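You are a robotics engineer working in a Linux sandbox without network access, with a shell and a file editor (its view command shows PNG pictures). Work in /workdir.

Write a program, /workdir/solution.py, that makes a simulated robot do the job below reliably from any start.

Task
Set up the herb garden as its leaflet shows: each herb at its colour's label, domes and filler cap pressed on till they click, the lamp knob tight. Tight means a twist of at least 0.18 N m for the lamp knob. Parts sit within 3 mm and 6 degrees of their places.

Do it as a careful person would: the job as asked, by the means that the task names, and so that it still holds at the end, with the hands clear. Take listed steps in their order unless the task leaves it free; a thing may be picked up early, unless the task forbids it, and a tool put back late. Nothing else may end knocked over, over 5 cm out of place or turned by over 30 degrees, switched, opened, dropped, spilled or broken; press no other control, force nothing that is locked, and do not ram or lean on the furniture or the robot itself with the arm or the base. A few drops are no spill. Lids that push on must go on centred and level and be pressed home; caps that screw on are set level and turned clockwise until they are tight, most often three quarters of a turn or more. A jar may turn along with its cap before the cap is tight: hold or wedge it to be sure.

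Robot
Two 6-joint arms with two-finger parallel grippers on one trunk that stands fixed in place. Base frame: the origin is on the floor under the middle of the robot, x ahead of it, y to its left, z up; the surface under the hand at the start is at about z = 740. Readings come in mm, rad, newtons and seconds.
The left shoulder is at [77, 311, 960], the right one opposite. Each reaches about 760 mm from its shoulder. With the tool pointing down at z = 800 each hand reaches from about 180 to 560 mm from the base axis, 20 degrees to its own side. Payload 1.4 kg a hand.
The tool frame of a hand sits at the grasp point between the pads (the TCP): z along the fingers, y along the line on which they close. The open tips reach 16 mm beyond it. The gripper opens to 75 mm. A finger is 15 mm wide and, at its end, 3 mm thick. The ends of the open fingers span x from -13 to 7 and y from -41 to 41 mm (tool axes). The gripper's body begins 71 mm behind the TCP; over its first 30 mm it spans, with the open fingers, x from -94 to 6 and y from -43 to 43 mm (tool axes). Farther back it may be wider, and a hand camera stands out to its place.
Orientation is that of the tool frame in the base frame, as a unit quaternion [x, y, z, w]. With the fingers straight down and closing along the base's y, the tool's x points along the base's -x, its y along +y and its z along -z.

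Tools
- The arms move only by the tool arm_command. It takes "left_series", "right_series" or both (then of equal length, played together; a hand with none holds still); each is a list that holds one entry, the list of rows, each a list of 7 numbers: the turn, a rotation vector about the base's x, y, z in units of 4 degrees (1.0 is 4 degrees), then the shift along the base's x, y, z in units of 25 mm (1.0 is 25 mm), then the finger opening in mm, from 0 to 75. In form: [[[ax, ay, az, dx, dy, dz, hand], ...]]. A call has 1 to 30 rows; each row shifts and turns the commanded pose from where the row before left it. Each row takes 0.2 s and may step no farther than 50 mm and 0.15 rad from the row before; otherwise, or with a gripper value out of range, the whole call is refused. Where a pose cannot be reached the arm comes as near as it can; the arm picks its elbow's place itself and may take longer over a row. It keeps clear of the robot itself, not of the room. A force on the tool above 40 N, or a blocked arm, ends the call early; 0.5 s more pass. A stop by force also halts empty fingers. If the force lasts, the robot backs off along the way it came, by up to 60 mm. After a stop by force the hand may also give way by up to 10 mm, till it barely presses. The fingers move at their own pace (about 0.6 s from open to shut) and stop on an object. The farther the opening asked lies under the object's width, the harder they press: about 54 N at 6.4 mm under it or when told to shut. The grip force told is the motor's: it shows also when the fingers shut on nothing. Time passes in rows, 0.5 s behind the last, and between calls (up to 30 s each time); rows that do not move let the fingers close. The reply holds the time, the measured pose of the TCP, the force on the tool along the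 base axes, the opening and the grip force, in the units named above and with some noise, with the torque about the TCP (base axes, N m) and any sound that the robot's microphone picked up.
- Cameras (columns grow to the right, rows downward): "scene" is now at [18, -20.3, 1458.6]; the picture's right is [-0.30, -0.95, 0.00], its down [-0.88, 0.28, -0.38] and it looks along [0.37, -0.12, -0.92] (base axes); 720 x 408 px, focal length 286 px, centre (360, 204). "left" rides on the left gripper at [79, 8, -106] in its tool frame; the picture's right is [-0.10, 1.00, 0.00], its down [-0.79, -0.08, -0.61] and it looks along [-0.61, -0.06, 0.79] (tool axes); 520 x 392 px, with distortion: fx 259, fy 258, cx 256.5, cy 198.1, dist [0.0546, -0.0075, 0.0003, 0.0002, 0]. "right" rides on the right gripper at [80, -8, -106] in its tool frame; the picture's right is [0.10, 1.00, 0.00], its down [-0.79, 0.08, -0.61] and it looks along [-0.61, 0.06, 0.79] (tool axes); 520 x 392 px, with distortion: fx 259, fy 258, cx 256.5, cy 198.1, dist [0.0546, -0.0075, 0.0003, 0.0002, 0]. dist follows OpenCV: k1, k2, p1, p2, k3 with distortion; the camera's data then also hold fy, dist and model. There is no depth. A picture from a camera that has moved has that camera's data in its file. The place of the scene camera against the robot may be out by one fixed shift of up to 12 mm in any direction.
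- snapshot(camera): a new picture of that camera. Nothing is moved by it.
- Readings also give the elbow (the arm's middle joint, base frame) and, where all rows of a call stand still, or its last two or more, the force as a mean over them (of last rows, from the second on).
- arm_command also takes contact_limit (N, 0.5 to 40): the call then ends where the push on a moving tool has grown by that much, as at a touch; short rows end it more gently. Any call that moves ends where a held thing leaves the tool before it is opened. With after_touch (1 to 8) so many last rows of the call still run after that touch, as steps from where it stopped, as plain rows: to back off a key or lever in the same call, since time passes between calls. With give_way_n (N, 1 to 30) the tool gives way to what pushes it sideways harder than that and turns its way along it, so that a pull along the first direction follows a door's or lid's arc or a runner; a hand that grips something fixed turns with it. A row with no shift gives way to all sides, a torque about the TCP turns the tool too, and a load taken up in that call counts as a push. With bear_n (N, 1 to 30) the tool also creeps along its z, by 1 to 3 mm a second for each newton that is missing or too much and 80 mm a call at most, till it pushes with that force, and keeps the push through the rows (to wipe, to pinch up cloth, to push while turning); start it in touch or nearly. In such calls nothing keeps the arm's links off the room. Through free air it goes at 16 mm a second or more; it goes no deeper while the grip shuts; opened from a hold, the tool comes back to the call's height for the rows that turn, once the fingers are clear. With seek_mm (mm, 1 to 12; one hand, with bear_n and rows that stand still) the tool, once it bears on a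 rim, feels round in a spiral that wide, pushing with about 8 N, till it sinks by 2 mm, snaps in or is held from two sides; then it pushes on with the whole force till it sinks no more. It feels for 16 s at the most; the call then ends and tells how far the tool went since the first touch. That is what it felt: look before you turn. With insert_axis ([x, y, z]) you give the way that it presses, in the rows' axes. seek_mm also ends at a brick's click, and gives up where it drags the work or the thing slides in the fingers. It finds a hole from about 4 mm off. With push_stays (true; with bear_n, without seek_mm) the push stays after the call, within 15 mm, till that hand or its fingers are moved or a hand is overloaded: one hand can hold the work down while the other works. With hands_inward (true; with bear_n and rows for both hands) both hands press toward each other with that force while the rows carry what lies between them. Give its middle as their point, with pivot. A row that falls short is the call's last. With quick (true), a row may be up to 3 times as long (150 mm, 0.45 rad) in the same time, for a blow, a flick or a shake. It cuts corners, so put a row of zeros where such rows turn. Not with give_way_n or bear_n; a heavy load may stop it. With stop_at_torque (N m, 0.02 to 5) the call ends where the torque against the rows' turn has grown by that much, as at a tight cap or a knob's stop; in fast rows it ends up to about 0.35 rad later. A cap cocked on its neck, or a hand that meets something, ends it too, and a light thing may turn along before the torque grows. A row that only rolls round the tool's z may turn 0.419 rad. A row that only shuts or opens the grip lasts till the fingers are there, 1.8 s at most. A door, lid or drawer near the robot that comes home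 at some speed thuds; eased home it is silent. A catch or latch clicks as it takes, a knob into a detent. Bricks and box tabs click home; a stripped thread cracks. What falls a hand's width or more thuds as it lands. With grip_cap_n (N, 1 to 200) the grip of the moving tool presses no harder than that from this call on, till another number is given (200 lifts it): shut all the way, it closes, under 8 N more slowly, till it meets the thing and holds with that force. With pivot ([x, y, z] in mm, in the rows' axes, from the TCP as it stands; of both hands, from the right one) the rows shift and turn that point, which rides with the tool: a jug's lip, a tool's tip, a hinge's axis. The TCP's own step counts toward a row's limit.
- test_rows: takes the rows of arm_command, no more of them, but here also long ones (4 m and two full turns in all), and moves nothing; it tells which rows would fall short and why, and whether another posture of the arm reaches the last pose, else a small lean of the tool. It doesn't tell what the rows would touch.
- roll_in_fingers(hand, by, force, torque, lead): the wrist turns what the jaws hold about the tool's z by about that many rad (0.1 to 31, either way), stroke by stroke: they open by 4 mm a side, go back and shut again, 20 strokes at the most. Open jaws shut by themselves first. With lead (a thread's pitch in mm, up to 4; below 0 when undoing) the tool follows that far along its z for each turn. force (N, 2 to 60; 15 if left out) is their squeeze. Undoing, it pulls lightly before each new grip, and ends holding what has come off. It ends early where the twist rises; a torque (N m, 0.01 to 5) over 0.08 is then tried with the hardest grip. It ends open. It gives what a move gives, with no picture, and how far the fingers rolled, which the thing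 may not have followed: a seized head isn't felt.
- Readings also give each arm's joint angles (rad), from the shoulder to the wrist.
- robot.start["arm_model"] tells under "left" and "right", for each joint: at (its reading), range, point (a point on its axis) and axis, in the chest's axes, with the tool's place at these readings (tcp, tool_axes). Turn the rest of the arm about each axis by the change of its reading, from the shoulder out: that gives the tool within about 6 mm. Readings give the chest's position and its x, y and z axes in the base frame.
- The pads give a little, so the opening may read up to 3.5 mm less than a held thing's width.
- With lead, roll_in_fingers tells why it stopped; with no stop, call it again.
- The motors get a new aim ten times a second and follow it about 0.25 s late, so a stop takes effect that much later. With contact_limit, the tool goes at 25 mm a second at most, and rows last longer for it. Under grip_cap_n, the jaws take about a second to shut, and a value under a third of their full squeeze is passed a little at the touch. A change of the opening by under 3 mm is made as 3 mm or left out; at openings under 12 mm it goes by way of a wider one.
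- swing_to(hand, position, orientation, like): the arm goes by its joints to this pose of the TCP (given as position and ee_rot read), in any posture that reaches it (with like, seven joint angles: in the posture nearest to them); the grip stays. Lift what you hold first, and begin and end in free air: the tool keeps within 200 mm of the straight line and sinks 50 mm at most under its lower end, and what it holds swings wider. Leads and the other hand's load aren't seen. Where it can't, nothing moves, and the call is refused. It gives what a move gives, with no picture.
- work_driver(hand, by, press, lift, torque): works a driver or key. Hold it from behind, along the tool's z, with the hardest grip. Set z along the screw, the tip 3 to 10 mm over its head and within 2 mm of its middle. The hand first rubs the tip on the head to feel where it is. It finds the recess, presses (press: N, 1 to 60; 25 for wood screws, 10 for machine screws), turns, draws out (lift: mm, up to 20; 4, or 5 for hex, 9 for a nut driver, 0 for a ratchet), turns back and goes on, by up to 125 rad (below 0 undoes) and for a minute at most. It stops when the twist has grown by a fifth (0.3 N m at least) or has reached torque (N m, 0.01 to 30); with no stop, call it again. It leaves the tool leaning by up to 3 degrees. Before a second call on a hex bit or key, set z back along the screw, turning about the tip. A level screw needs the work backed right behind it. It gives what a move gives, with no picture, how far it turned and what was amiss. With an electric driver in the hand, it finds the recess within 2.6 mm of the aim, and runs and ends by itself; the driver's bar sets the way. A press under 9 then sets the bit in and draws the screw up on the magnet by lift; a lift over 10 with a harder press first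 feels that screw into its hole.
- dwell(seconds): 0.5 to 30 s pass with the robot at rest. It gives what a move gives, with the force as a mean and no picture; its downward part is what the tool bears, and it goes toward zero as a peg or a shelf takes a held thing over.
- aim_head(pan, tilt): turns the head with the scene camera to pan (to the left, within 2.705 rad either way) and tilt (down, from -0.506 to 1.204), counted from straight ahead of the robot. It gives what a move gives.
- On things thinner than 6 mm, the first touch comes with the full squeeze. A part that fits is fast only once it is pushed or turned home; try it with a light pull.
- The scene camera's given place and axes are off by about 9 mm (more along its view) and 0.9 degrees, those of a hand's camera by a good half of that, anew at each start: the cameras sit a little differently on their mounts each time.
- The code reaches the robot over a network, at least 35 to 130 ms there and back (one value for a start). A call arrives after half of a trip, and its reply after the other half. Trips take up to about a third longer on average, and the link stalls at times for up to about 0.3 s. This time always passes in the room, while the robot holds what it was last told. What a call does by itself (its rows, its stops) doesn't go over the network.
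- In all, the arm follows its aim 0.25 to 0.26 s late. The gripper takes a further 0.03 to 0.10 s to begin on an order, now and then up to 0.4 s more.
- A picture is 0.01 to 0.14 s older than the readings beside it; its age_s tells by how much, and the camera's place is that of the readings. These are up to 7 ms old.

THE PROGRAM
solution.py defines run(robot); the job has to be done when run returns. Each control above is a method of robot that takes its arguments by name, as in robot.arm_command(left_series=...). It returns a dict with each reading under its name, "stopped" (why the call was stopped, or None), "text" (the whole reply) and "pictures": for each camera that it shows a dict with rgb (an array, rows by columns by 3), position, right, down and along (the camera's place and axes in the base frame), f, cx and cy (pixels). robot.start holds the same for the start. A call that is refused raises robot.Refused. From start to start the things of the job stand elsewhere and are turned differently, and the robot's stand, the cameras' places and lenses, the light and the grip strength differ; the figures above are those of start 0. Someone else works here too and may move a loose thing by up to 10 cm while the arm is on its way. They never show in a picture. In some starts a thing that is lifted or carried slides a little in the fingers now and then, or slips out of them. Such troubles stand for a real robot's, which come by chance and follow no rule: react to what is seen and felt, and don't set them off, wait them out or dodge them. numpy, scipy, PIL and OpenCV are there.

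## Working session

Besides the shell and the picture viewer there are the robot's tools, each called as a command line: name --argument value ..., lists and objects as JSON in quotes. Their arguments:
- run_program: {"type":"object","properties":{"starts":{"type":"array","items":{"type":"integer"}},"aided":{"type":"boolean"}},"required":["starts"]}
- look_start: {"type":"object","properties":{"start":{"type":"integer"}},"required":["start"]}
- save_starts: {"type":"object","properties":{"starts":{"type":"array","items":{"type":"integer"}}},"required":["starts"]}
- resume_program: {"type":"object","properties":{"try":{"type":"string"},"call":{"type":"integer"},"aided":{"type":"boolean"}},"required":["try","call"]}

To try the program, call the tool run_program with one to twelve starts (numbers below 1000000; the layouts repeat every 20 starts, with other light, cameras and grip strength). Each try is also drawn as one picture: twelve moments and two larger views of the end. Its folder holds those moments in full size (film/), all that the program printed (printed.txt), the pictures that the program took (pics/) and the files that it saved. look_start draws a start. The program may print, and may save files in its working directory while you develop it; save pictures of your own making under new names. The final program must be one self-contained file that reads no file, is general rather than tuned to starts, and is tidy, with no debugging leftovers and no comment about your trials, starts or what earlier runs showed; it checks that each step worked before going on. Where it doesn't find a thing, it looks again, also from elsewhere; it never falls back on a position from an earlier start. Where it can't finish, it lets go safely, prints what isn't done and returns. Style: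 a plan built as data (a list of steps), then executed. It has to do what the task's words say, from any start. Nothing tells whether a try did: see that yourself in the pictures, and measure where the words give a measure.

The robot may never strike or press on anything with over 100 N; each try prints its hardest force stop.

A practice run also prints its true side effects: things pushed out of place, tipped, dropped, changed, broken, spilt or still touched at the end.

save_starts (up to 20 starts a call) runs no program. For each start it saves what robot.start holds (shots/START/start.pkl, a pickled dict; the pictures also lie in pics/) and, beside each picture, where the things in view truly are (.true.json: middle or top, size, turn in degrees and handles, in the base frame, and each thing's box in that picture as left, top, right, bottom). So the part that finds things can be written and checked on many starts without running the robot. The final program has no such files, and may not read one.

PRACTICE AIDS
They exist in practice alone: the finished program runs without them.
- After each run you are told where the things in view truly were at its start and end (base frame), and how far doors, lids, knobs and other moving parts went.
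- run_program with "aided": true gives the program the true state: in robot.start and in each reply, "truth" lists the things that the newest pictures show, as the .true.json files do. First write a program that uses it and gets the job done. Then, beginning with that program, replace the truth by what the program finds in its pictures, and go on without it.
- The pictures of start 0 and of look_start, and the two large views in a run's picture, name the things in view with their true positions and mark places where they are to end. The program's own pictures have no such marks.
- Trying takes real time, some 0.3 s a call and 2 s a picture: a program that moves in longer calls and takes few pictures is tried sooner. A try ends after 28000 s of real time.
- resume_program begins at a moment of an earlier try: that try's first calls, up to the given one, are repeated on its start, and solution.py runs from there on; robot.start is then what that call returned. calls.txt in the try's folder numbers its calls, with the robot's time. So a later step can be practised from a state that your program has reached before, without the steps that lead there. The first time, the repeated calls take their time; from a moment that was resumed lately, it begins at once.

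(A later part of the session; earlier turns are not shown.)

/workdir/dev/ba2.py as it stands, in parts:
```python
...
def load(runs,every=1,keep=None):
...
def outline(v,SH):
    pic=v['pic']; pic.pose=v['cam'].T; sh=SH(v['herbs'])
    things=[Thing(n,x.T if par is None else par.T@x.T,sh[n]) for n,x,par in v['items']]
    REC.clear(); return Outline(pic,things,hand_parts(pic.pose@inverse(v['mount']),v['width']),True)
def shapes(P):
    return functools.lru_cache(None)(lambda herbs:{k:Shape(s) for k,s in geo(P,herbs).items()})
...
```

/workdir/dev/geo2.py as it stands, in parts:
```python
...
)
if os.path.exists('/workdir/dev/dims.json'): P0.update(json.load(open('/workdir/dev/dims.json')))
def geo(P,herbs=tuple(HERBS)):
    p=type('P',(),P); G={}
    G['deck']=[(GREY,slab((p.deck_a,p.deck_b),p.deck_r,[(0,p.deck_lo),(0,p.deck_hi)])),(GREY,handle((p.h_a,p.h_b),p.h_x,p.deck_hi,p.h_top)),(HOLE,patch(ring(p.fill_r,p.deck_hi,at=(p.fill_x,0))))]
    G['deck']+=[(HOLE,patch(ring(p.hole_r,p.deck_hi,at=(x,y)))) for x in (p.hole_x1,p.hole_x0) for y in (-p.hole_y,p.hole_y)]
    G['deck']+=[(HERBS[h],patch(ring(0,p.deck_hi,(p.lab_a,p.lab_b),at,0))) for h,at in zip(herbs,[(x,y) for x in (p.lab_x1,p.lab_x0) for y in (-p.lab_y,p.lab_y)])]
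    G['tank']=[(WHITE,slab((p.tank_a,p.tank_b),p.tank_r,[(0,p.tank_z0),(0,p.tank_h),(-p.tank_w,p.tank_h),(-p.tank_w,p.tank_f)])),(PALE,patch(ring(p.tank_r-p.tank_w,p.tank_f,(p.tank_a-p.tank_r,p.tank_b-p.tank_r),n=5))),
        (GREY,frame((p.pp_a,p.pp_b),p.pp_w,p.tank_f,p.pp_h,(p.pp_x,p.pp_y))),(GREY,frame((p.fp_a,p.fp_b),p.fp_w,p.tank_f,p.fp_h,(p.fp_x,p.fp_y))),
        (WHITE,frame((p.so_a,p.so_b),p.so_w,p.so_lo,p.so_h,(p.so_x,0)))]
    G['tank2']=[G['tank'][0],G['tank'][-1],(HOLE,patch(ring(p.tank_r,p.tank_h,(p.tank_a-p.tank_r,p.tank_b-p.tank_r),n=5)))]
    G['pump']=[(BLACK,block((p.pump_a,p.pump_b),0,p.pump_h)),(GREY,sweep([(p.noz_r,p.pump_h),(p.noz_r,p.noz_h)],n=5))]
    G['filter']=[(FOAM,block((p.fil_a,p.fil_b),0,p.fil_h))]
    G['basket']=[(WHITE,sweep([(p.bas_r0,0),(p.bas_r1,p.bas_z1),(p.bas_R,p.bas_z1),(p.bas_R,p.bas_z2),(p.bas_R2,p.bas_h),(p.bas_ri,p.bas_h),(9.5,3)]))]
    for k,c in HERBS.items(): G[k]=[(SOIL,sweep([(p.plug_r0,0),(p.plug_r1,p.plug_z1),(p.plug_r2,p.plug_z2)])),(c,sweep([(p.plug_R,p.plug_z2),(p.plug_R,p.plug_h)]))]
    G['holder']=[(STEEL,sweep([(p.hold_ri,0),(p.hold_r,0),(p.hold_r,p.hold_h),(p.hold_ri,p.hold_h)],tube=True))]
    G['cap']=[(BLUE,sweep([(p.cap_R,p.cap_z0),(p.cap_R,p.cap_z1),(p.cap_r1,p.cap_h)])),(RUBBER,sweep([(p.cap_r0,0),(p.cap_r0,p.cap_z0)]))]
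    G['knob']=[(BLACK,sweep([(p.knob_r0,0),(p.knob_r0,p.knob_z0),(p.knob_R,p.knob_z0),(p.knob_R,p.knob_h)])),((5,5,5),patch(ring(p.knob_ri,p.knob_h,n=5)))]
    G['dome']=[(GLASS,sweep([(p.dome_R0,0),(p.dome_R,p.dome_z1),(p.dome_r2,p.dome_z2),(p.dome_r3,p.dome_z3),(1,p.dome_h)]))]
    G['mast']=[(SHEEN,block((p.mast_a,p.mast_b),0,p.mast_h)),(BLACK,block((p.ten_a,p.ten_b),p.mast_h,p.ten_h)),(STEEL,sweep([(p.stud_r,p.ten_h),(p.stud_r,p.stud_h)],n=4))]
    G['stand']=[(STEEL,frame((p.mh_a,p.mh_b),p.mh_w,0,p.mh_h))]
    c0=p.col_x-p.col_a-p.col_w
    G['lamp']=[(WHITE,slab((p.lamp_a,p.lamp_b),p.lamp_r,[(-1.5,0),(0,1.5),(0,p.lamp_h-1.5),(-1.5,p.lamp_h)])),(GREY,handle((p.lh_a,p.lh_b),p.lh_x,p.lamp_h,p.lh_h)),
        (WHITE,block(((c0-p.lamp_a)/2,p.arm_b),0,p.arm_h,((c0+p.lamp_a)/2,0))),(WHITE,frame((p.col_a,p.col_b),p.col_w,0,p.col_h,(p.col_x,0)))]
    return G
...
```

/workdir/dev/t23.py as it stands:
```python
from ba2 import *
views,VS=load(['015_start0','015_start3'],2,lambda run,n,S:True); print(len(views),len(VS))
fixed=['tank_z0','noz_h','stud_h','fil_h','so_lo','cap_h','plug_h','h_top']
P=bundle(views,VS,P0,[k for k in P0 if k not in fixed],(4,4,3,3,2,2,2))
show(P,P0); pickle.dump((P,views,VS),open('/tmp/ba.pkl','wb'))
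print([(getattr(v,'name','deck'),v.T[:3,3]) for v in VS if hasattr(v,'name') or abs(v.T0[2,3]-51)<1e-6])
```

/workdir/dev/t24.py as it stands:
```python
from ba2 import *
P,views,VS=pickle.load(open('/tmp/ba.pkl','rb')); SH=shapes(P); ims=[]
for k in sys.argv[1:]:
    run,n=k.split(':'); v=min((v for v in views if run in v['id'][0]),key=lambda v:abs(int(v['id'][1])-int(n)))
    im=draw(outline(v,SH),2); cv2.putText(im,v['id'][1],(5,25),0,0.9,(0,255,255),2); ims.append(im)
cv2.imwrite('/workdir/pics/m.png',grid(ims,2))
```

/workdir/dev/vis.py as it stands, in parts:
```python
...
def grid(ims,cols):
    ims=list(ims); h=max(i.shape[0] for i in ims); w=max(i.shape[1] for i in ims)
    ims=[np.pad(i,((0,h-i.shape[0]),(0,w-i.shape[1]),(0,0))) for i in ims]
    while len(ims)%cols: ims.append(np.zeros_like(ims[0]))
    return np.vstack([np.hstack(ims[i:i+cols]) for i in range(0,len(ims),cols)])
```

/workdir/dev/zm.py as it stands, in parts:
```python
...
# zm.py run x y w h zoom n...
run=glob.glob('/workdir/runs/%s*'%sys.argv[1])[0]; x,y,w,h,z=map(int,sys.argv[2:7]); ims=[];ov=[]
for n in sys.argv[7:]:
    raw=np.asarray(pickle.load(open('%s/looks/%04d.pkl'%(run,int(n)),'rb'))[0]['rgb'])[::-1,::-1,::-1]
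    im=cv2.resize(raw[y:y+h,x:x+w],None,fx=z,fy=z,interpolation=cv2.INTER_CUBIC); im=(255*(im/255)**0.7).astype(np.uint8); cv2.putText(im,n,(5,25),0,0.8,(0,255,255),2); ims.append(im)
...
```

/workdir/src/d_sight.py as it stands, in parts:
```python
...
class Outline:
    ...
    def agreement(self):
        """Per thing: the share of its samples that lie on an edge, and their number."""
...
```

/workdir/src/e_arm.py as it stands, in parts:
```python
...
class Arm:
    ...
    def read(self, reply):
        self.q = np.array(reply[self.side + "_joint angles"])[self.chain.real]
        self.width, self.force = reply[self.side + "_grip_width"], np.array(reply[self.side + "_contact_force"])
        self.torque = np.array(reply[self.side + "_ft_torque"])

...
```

View /workdir/pics/m.png

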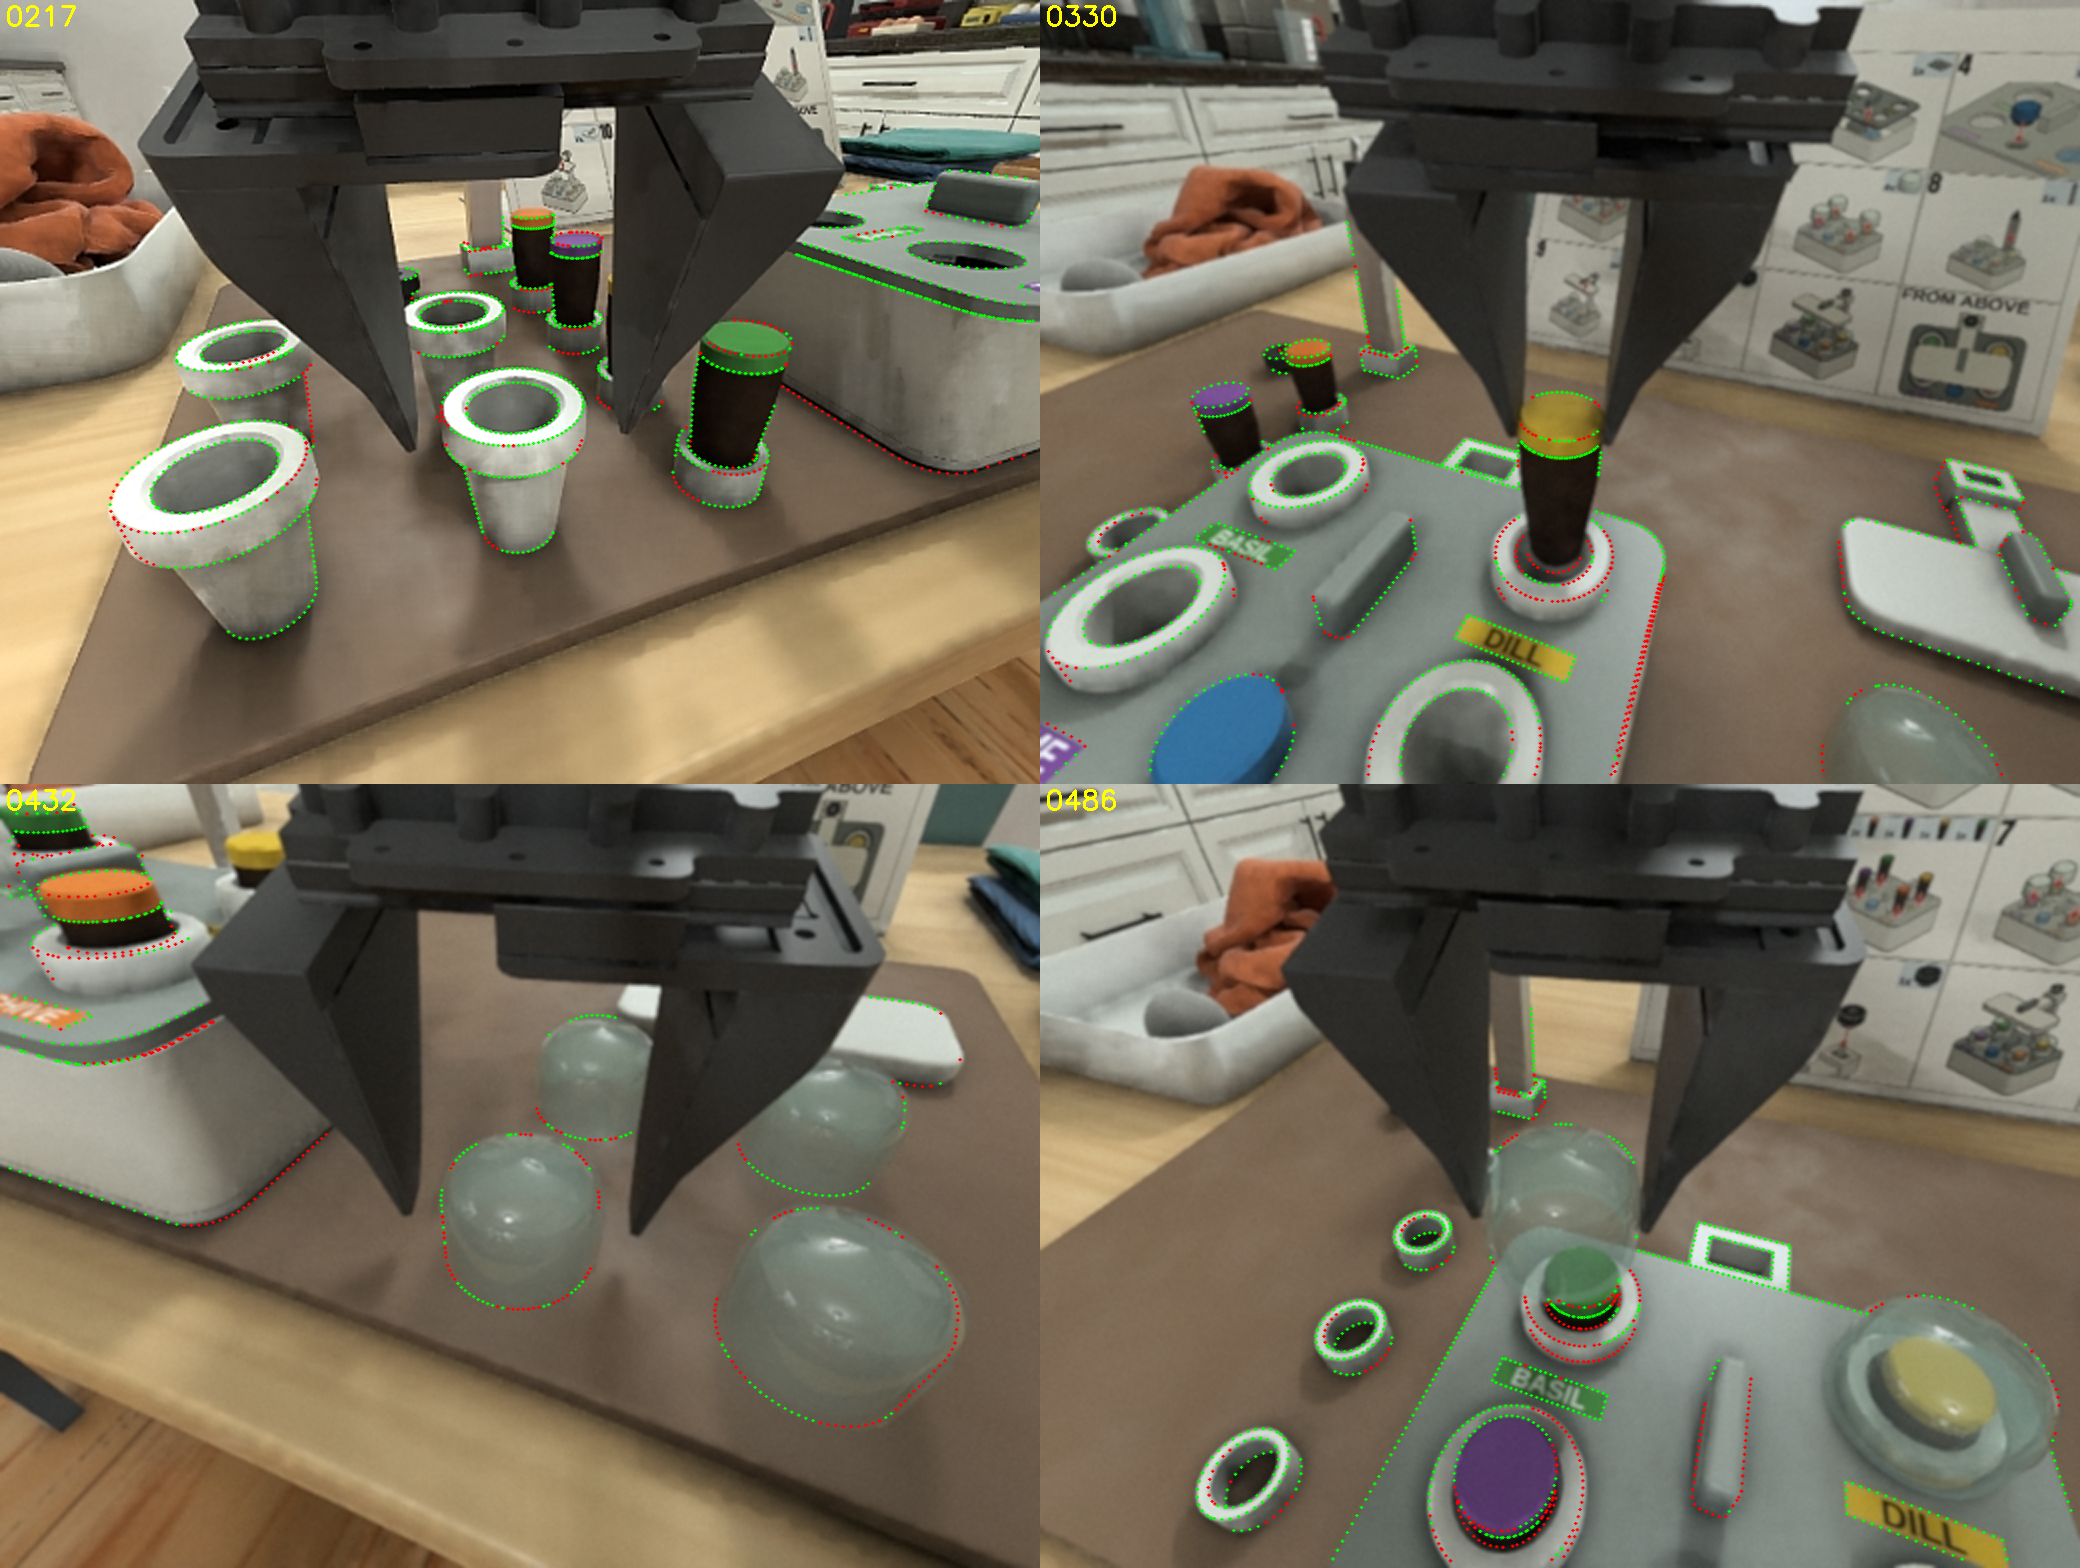

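```bash
cd /workdir/dev; cat > zr.py <<'E'
import sys,glob,pickle,cv2,numpy as np
from vis import grid
# zr.py zoom cols run:n:x:y:w:h ...  (raw crops, upright)
z=int(sys.argv[1]); ims=[]
for k in sys.argv[3:]:
    run,n,x,y,w,h=k.split(':'); x,y,w,h=map(int,(x,y,w,h)); run=glob.glob('/workdir/runs/%s*'%run)[0]
    raw=np.asarray(pickle.load(open('%s/looks/%04d.pkl'%(run,int(n)),'rb'))[0]['rgb'])[::-1,::-1,::-1]
    im=cv2.resize(raw[y:y+h,x:x+w],None,fx=z,fy=z,interpolation=cv2.INTER_CUBIC); cv2.putText(im,n,(5,25),0,0.8,(0,255,255),2); ims.append(im)
cv2.imwrite('/workdir/pics/m.png',grid(ims,int(sys.argv[2])))
E
python zr.py 4 3 015_start0:217:45:190:130:130 015_start0:330:0:205:140:150 015_start0:432:200:160:130:120 015_start0:445:200:150:130:140 015_start0:457:200:190:130:140 015_start0:486:380:240:140:130
```

```text
(no output)
```

View /workdir/pics/m.png

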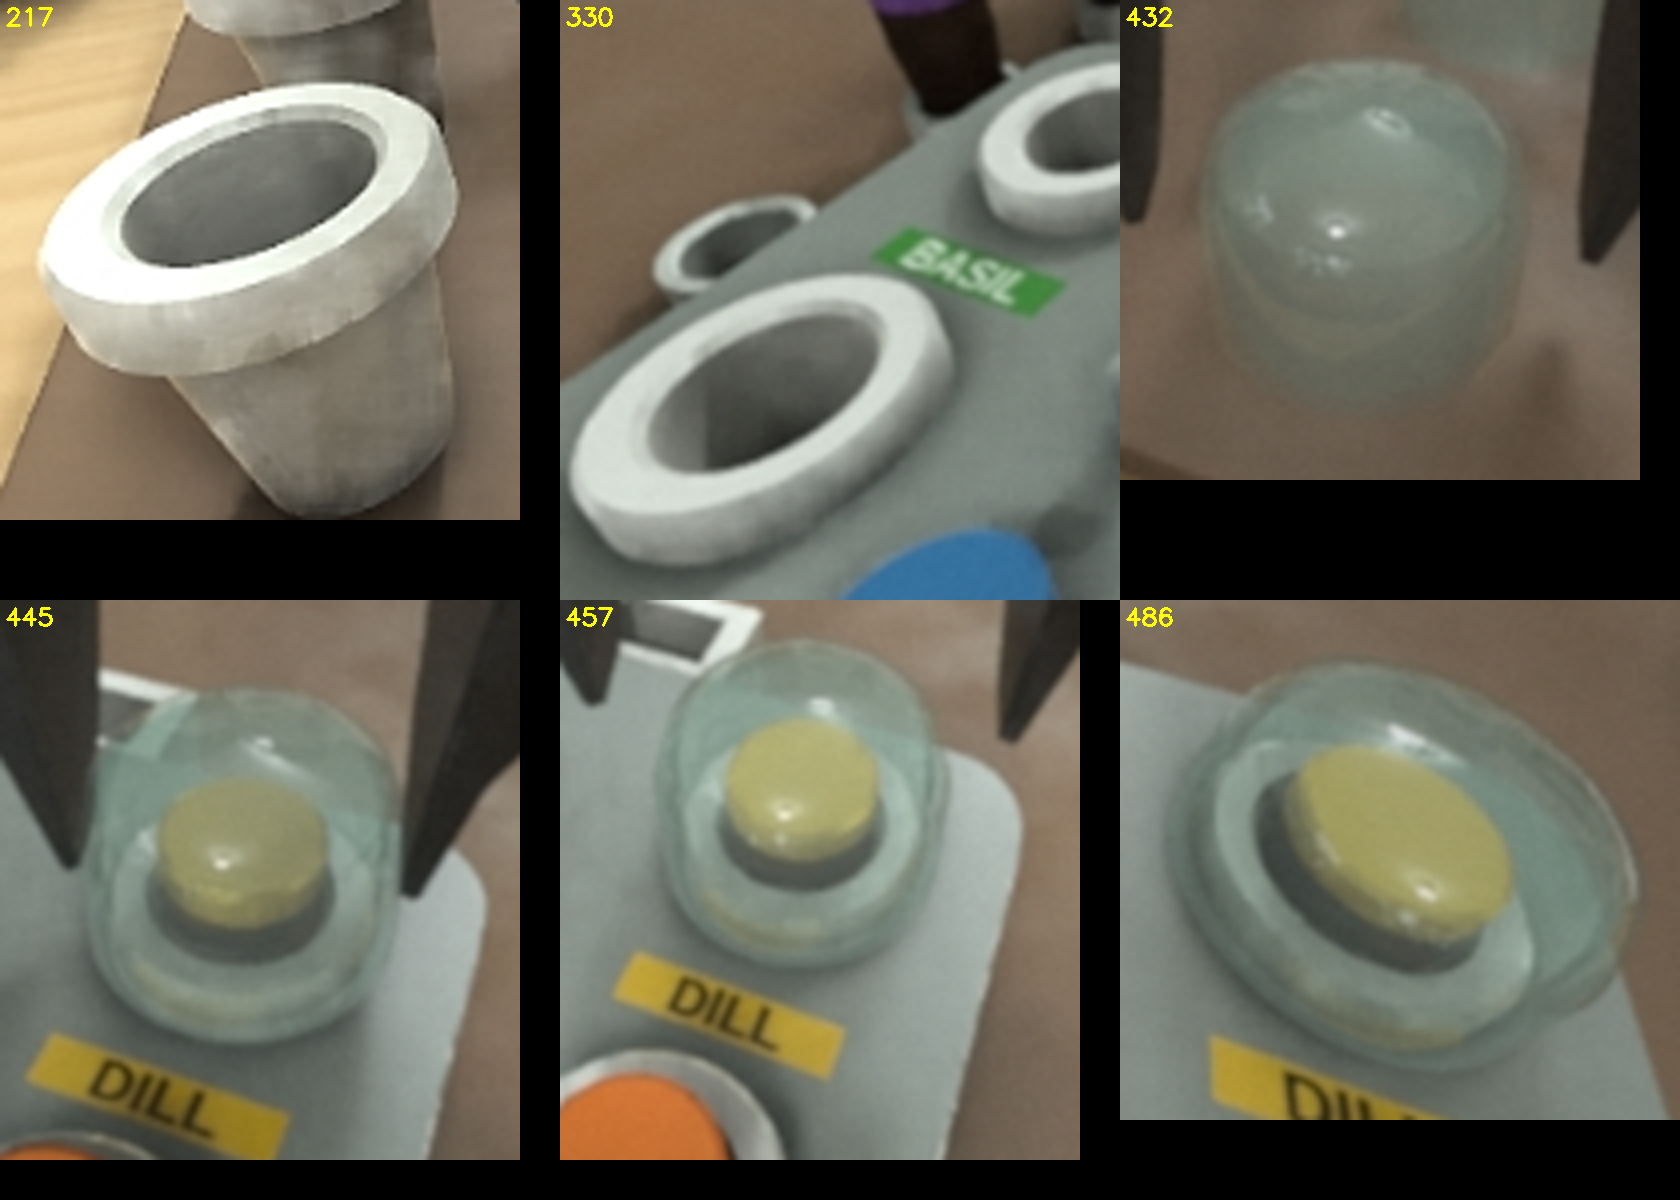

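```bash
cd /workdir/dev; python - <<'E'
import pickle,json,sys
from ba2 import *
P=pickle.load(open('/tmp/ba.pkl','rb'))[0]; P.update(bas_r1=16.3,bas_z1=38,bas_R=20.5,bas_z2=45,bas_R2=19,bas_h=47.5,bas_ri=13,bas_r3=14.5,bas_z3=46,cap_h=20.5)
json.dump({k:round(float(v),2) for k,v in P.items()},open('/workdir/dev/dims.json','w'))
s=open('geo2.py').read()
s=s.replace("(p.bas_ri,p.bas_h),(9.5,3)","(p.bas_r3,p.bas_h),(p.bas_ri,p.bas_z3),(9.5,4)"); open('geo2.py','w').write(s)
E
time OMP_NUM_THREADS=1 python t23.py | cut -c1-1500; python t24.py start0:217 start0:330 start3:400 start0:490
```

```text
175 375
reach 4 n 210207 med 0.247 in 0.734
reach 4 n 208924 med 0.247 in 0.765
reach 3 n 208487 med 0.233 in 0.770
reach 3 n 209249 med 0.231 in 0.770
reach 2 n 209323 med 0.213 in 0.767
reach 2 n 209620 med 0.209 in 0.767
reach 2 n 209605 med 0.209 in 0.768
{'stand': (0.61, 4418), 'dill': (0.83, 4547), 'thyme': (0.75, 7422), 'holder': (0.77, 19733), 'deck': (0.87, 52799), 'mast': (0.77, 3692), 'lamp': (0.78, 9658), 'basket': (0.6, 32352), 'chive': (0.78, 5881), 'cap': (0.79, 4181), 'dome': (0.68, 7160), 'knob': (0.81, 2498), 'basil': (0.76, 4613), 'tank2': (0.81, 20090), 'filter': (0.76, 1320), 'tank': (0.76, 27345), 'pump': (0.76, 1896)}
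deck_a=68.2 deck_b=88.2 deck_r=16.1 deck_lo=7.1 deck_hi=12.1 h_a=18.4 h_b=5.0 h_x=7.0 h_top=29.0 hole_x1=36.0 hole_x0=-26.1 hole_y=52.0 hole_r=16.6 fill_x=-44.1 fill_r=10.2 lab_x1=5.2 lab_x0=-58.4 lab_y=52.2 lab_a=4.1 lab_b=18.0 tank_a=67.9 tank_b=88.3 tank_r=15.7 tank_h=57.9 tank_w=3.8 tank_f=6.0 tank_z0=0.0 pp_x=-0.1 pp_y=22.1 pp_a=14.9 pp_b=21.0 pp_w=3.9 pp_h=15.9 fp_x=0.0 fp_y=-24.1 fp_a=17.8 fp_b=7.8 fp_w=3.1 fp_h=17.7 so_x=84.7 so_a=7.1 so_b=12.5 so_w=6.3 so_h=56.0 so_lo=20.0 pump_a=13.8 pump_b=19.8 pump_h=31.3 noz_r=4.4 noz_h=44.0 fil_a=16.7 fil_b=6.9 fil_h=34.0 bas_r0=12.1 bas_r1=16.9* bas_z1=38.0 bas_R=20.6 bas_z2=45.8* bas_R2=19.6* bas_h=47.7 bas_ri=13.2 plug_r0=9.1 plug_r1=12.3 plug_z1=35.9 plug_r2=12.5 plug_z2=50.3 plug_R=12.5 plug_h=56.0 hold_r=14.6 hold_ri=11.2 hold_h=14.1 cap_r0=8.7 cap_z0=8.0 cap_R=13.0 cap_z1=18.8 cap_r1=11.5 cap_h=20.5 knob_r0=7.0 knob_z0=5.6 knob_R=12.3 knob_h=15.9 knob_ri=3.0 dome_R0=22.9 dome_R=22.2 dome_z1=23.1 dome_r2=20.6* dome_z2=27.7* dome_r3=13.5* dome_z3=33.7 dome_h=35.5 mast_a=6.3 mast_b=11.8 mast_h=135.8 ten_a=3.9 ten_b=8.4 ten_h=154.7 stud_r=2.8 stud_h=168.0 mh_a=7.7 mh_b=13.0 mh_w=4.0 mh_h=17.8 lamp_a=31.3 lamp_b=74.0 lamp_r=13.4 lamp_h=12.4 lh_x=13.1 lh_a=21.4 lh_b=4.9 lh_h=27.3 arm_b=12.9 arm_h=11.1 col_x=85.2 col_a=5.4 col_b=8.0 col_w=7.2 col_h=18.7 bas_r3=14.4 bas_z3=46.0
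[('deck', array([ 0.12,  0.4 , 50.99])), ('cap', array([-43.93,   0.27,  55.08])), ('basket', array([ 36.01, -52.15,  24.86])), ('basket', array([36.01, 51.79, 24.99])), ('basket', array([-26.22, -51.95,  24.8 ])), ('basket', array([-25.61,  52.2 ,  24.95])), ('dill', array([ 35.84, -52.18,  28.85])), ('basil', array([35.28, 51.98, 28.49])), ('chive', array([-26.61, -52.5 ,  28.58])), ('thyme', array([-25.95,  51.59,  28.66])), ('dome', array([ 36.24, -52.12,  65.91])), ('dome', array([36.02, 52.01, 65.62])), ('deck', array([ 0.16,  0.14, 50.88])), ('cap', array([-43.93,   0.11,  54.98])), ('basket', array([ 35.94, -52.26,  24.96])), ('basket', array([35.86, 52.12, 24.87])), ('basket', array([-26.25, -52.21,  24.91])), ('basket', array([-25.97,  51.97,  25.  ])), ('dill', array([ 36.4 , -51.69,  28.84])), ('basil', array([35.44, 52.49, 28.47])), ('chive', array([-26.88, -52.44,  28.4 ])), ('thyme', array([-26.57,  51.83,  28.75])), ('dome', array([ 36.04, -51.9 ,  65.56])), ('dome', array([35.98, 52.04, 65.59]))]
real	1m9.640s
user	1m7.147s
sys	0m2.400s
```

View /workdir/pics/m.png

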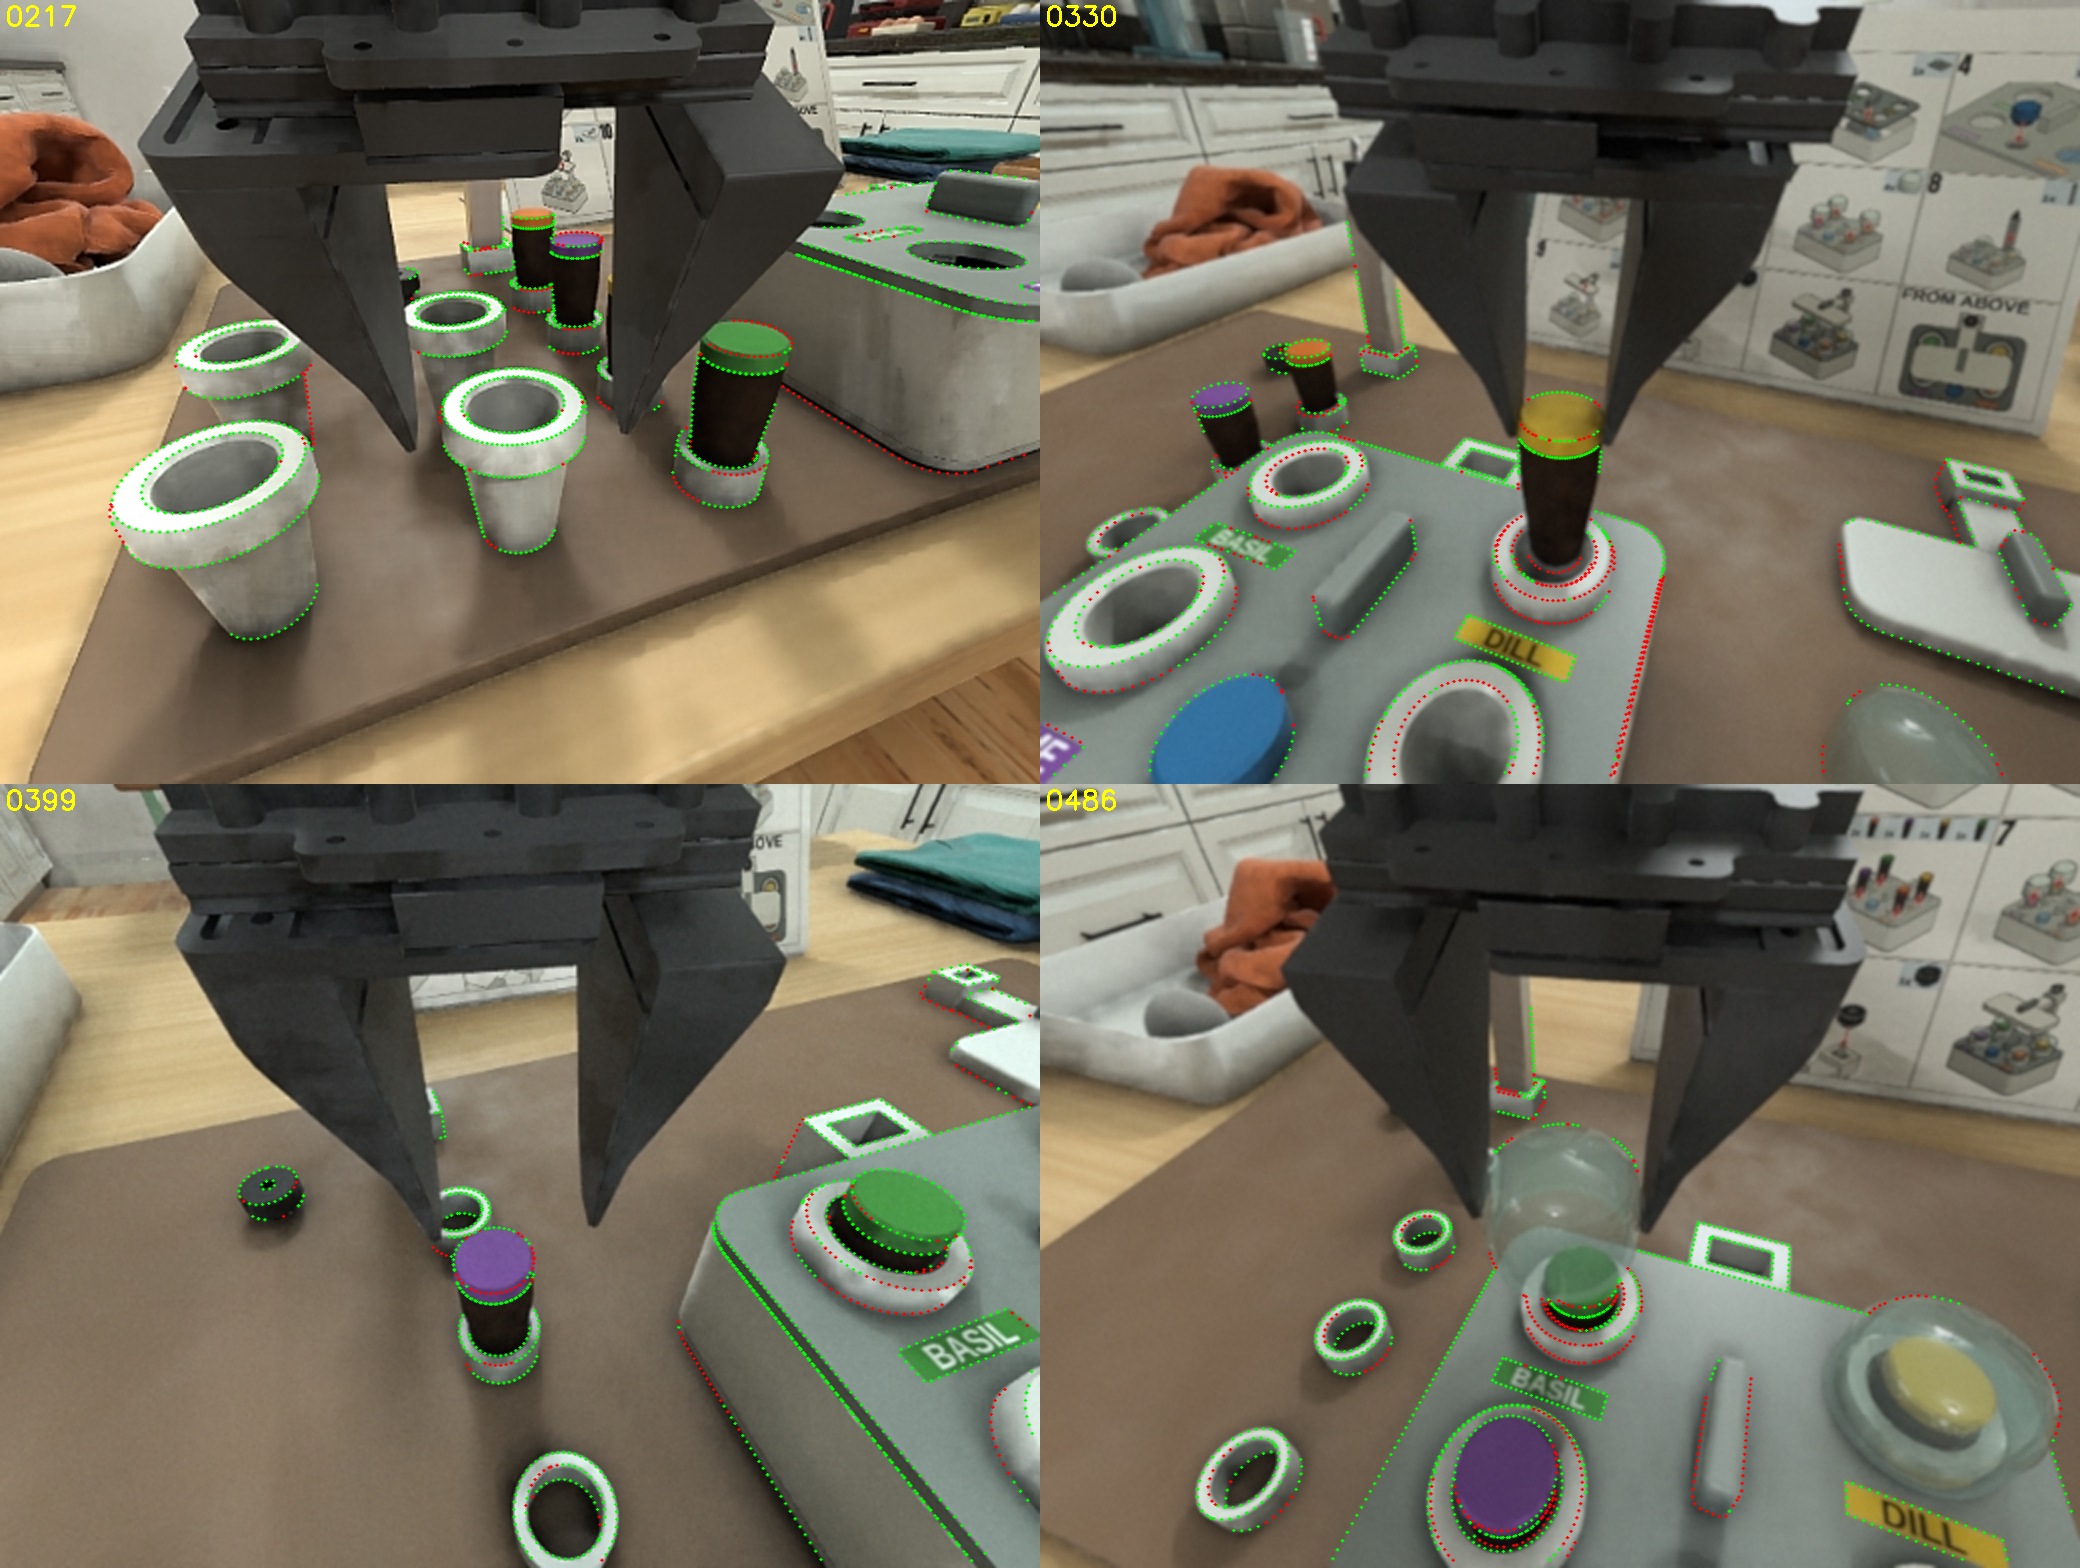

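```bash
cd /workdir/dev; cat > t25.py <<'E'
from ba2 import *
import a_geom,d_sight,inspect
P,views,VS=pickle.load(open('/tmp/ba.pkl','rb')); SH=shapes(P)
src=inspect.getsource(a_geom.cast)
for f in (0.45,0.38,0.32,0.26):
    exec(src.replace('0.45',str(f)),vars(a_geom)); d_sight.cast=a_geom.cast
    tot={}
    for v in views[::2]:
        o=outline(v,SH)
        for t,(s,c) in o.agreement().items(): tot.setdefault('plug' if t.name in HERBS else t.name,[]).append((s*c,c))
    print(f,{k:'%.2f/%d'%(np.sum(v,0)[0]/np.sum(v,0)[1],np.sum(v,0)[1]//100) for k,v in sorted(tot.items())})
E
OMP_NUM_THREADS=1 python t25.py
```

```text
0.45 {'basket': '0.73/193', 'cap': '0.86/20', 'deck': '0.91/253', 'dome': '0.79/36', 'filter': '0.85/7', 'holder': '0.86/99', 'knob': '0.93/12', 'lamp': '0.85/47', 'mast': '0.83/19', 'plug': '0.86/113', 'pump': '0.86/11', 'stand': '0.70/21', 'tank': '0.80/134', 'tank2': '0.86/98'}
0.38 {'basket': '0.78/166', 'cap': '0.86/20', 'deck': '0.91/251', 'dome': '0.79/36', 'filter': '0.85/7', 'holder': '0.84/100', 'knob': '0.93/12', 'lamp': '0.84/47', 'mast': '0.83/19', 'plug': '0.86/113', 'pump': '0.86/11', 'stand': '0.69/21', 'tank': '0.82/134', 'tank2': '0.86/98'}
0.32 {'basket': '0.77/193', 'cap': '0.86/20', 'deck': '0.91/253', 'dome': '0.79/36', 'filter': '0.86/7', 'holder': '0.83/100', 'knob': '0.93/12', 'lamp': '0.84/47', 'mast': '0.77/19', 'plug': '0.86/113', 'pump': '0.85/11', 'stand': '0.68/21', 'tank': '0.83/134', 'tank2': '0.86/98'}
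0.26 {'basket': '0.77/193', 'cap': '0.87/19', 'deck': '0.91/253', 'dome': '0.79/36', 'filter': '0.86/7', 'holder': '0.83/99', 'knob': '0.91/13', 'lamp': '0.83/47', 'mast': '0.69/19', 'plug': '0.86/113', 'pump': '0.84/12', 'stand': '0.66/21', 'tank': '0.84/107', 'tank2': '0.86/98'}
```

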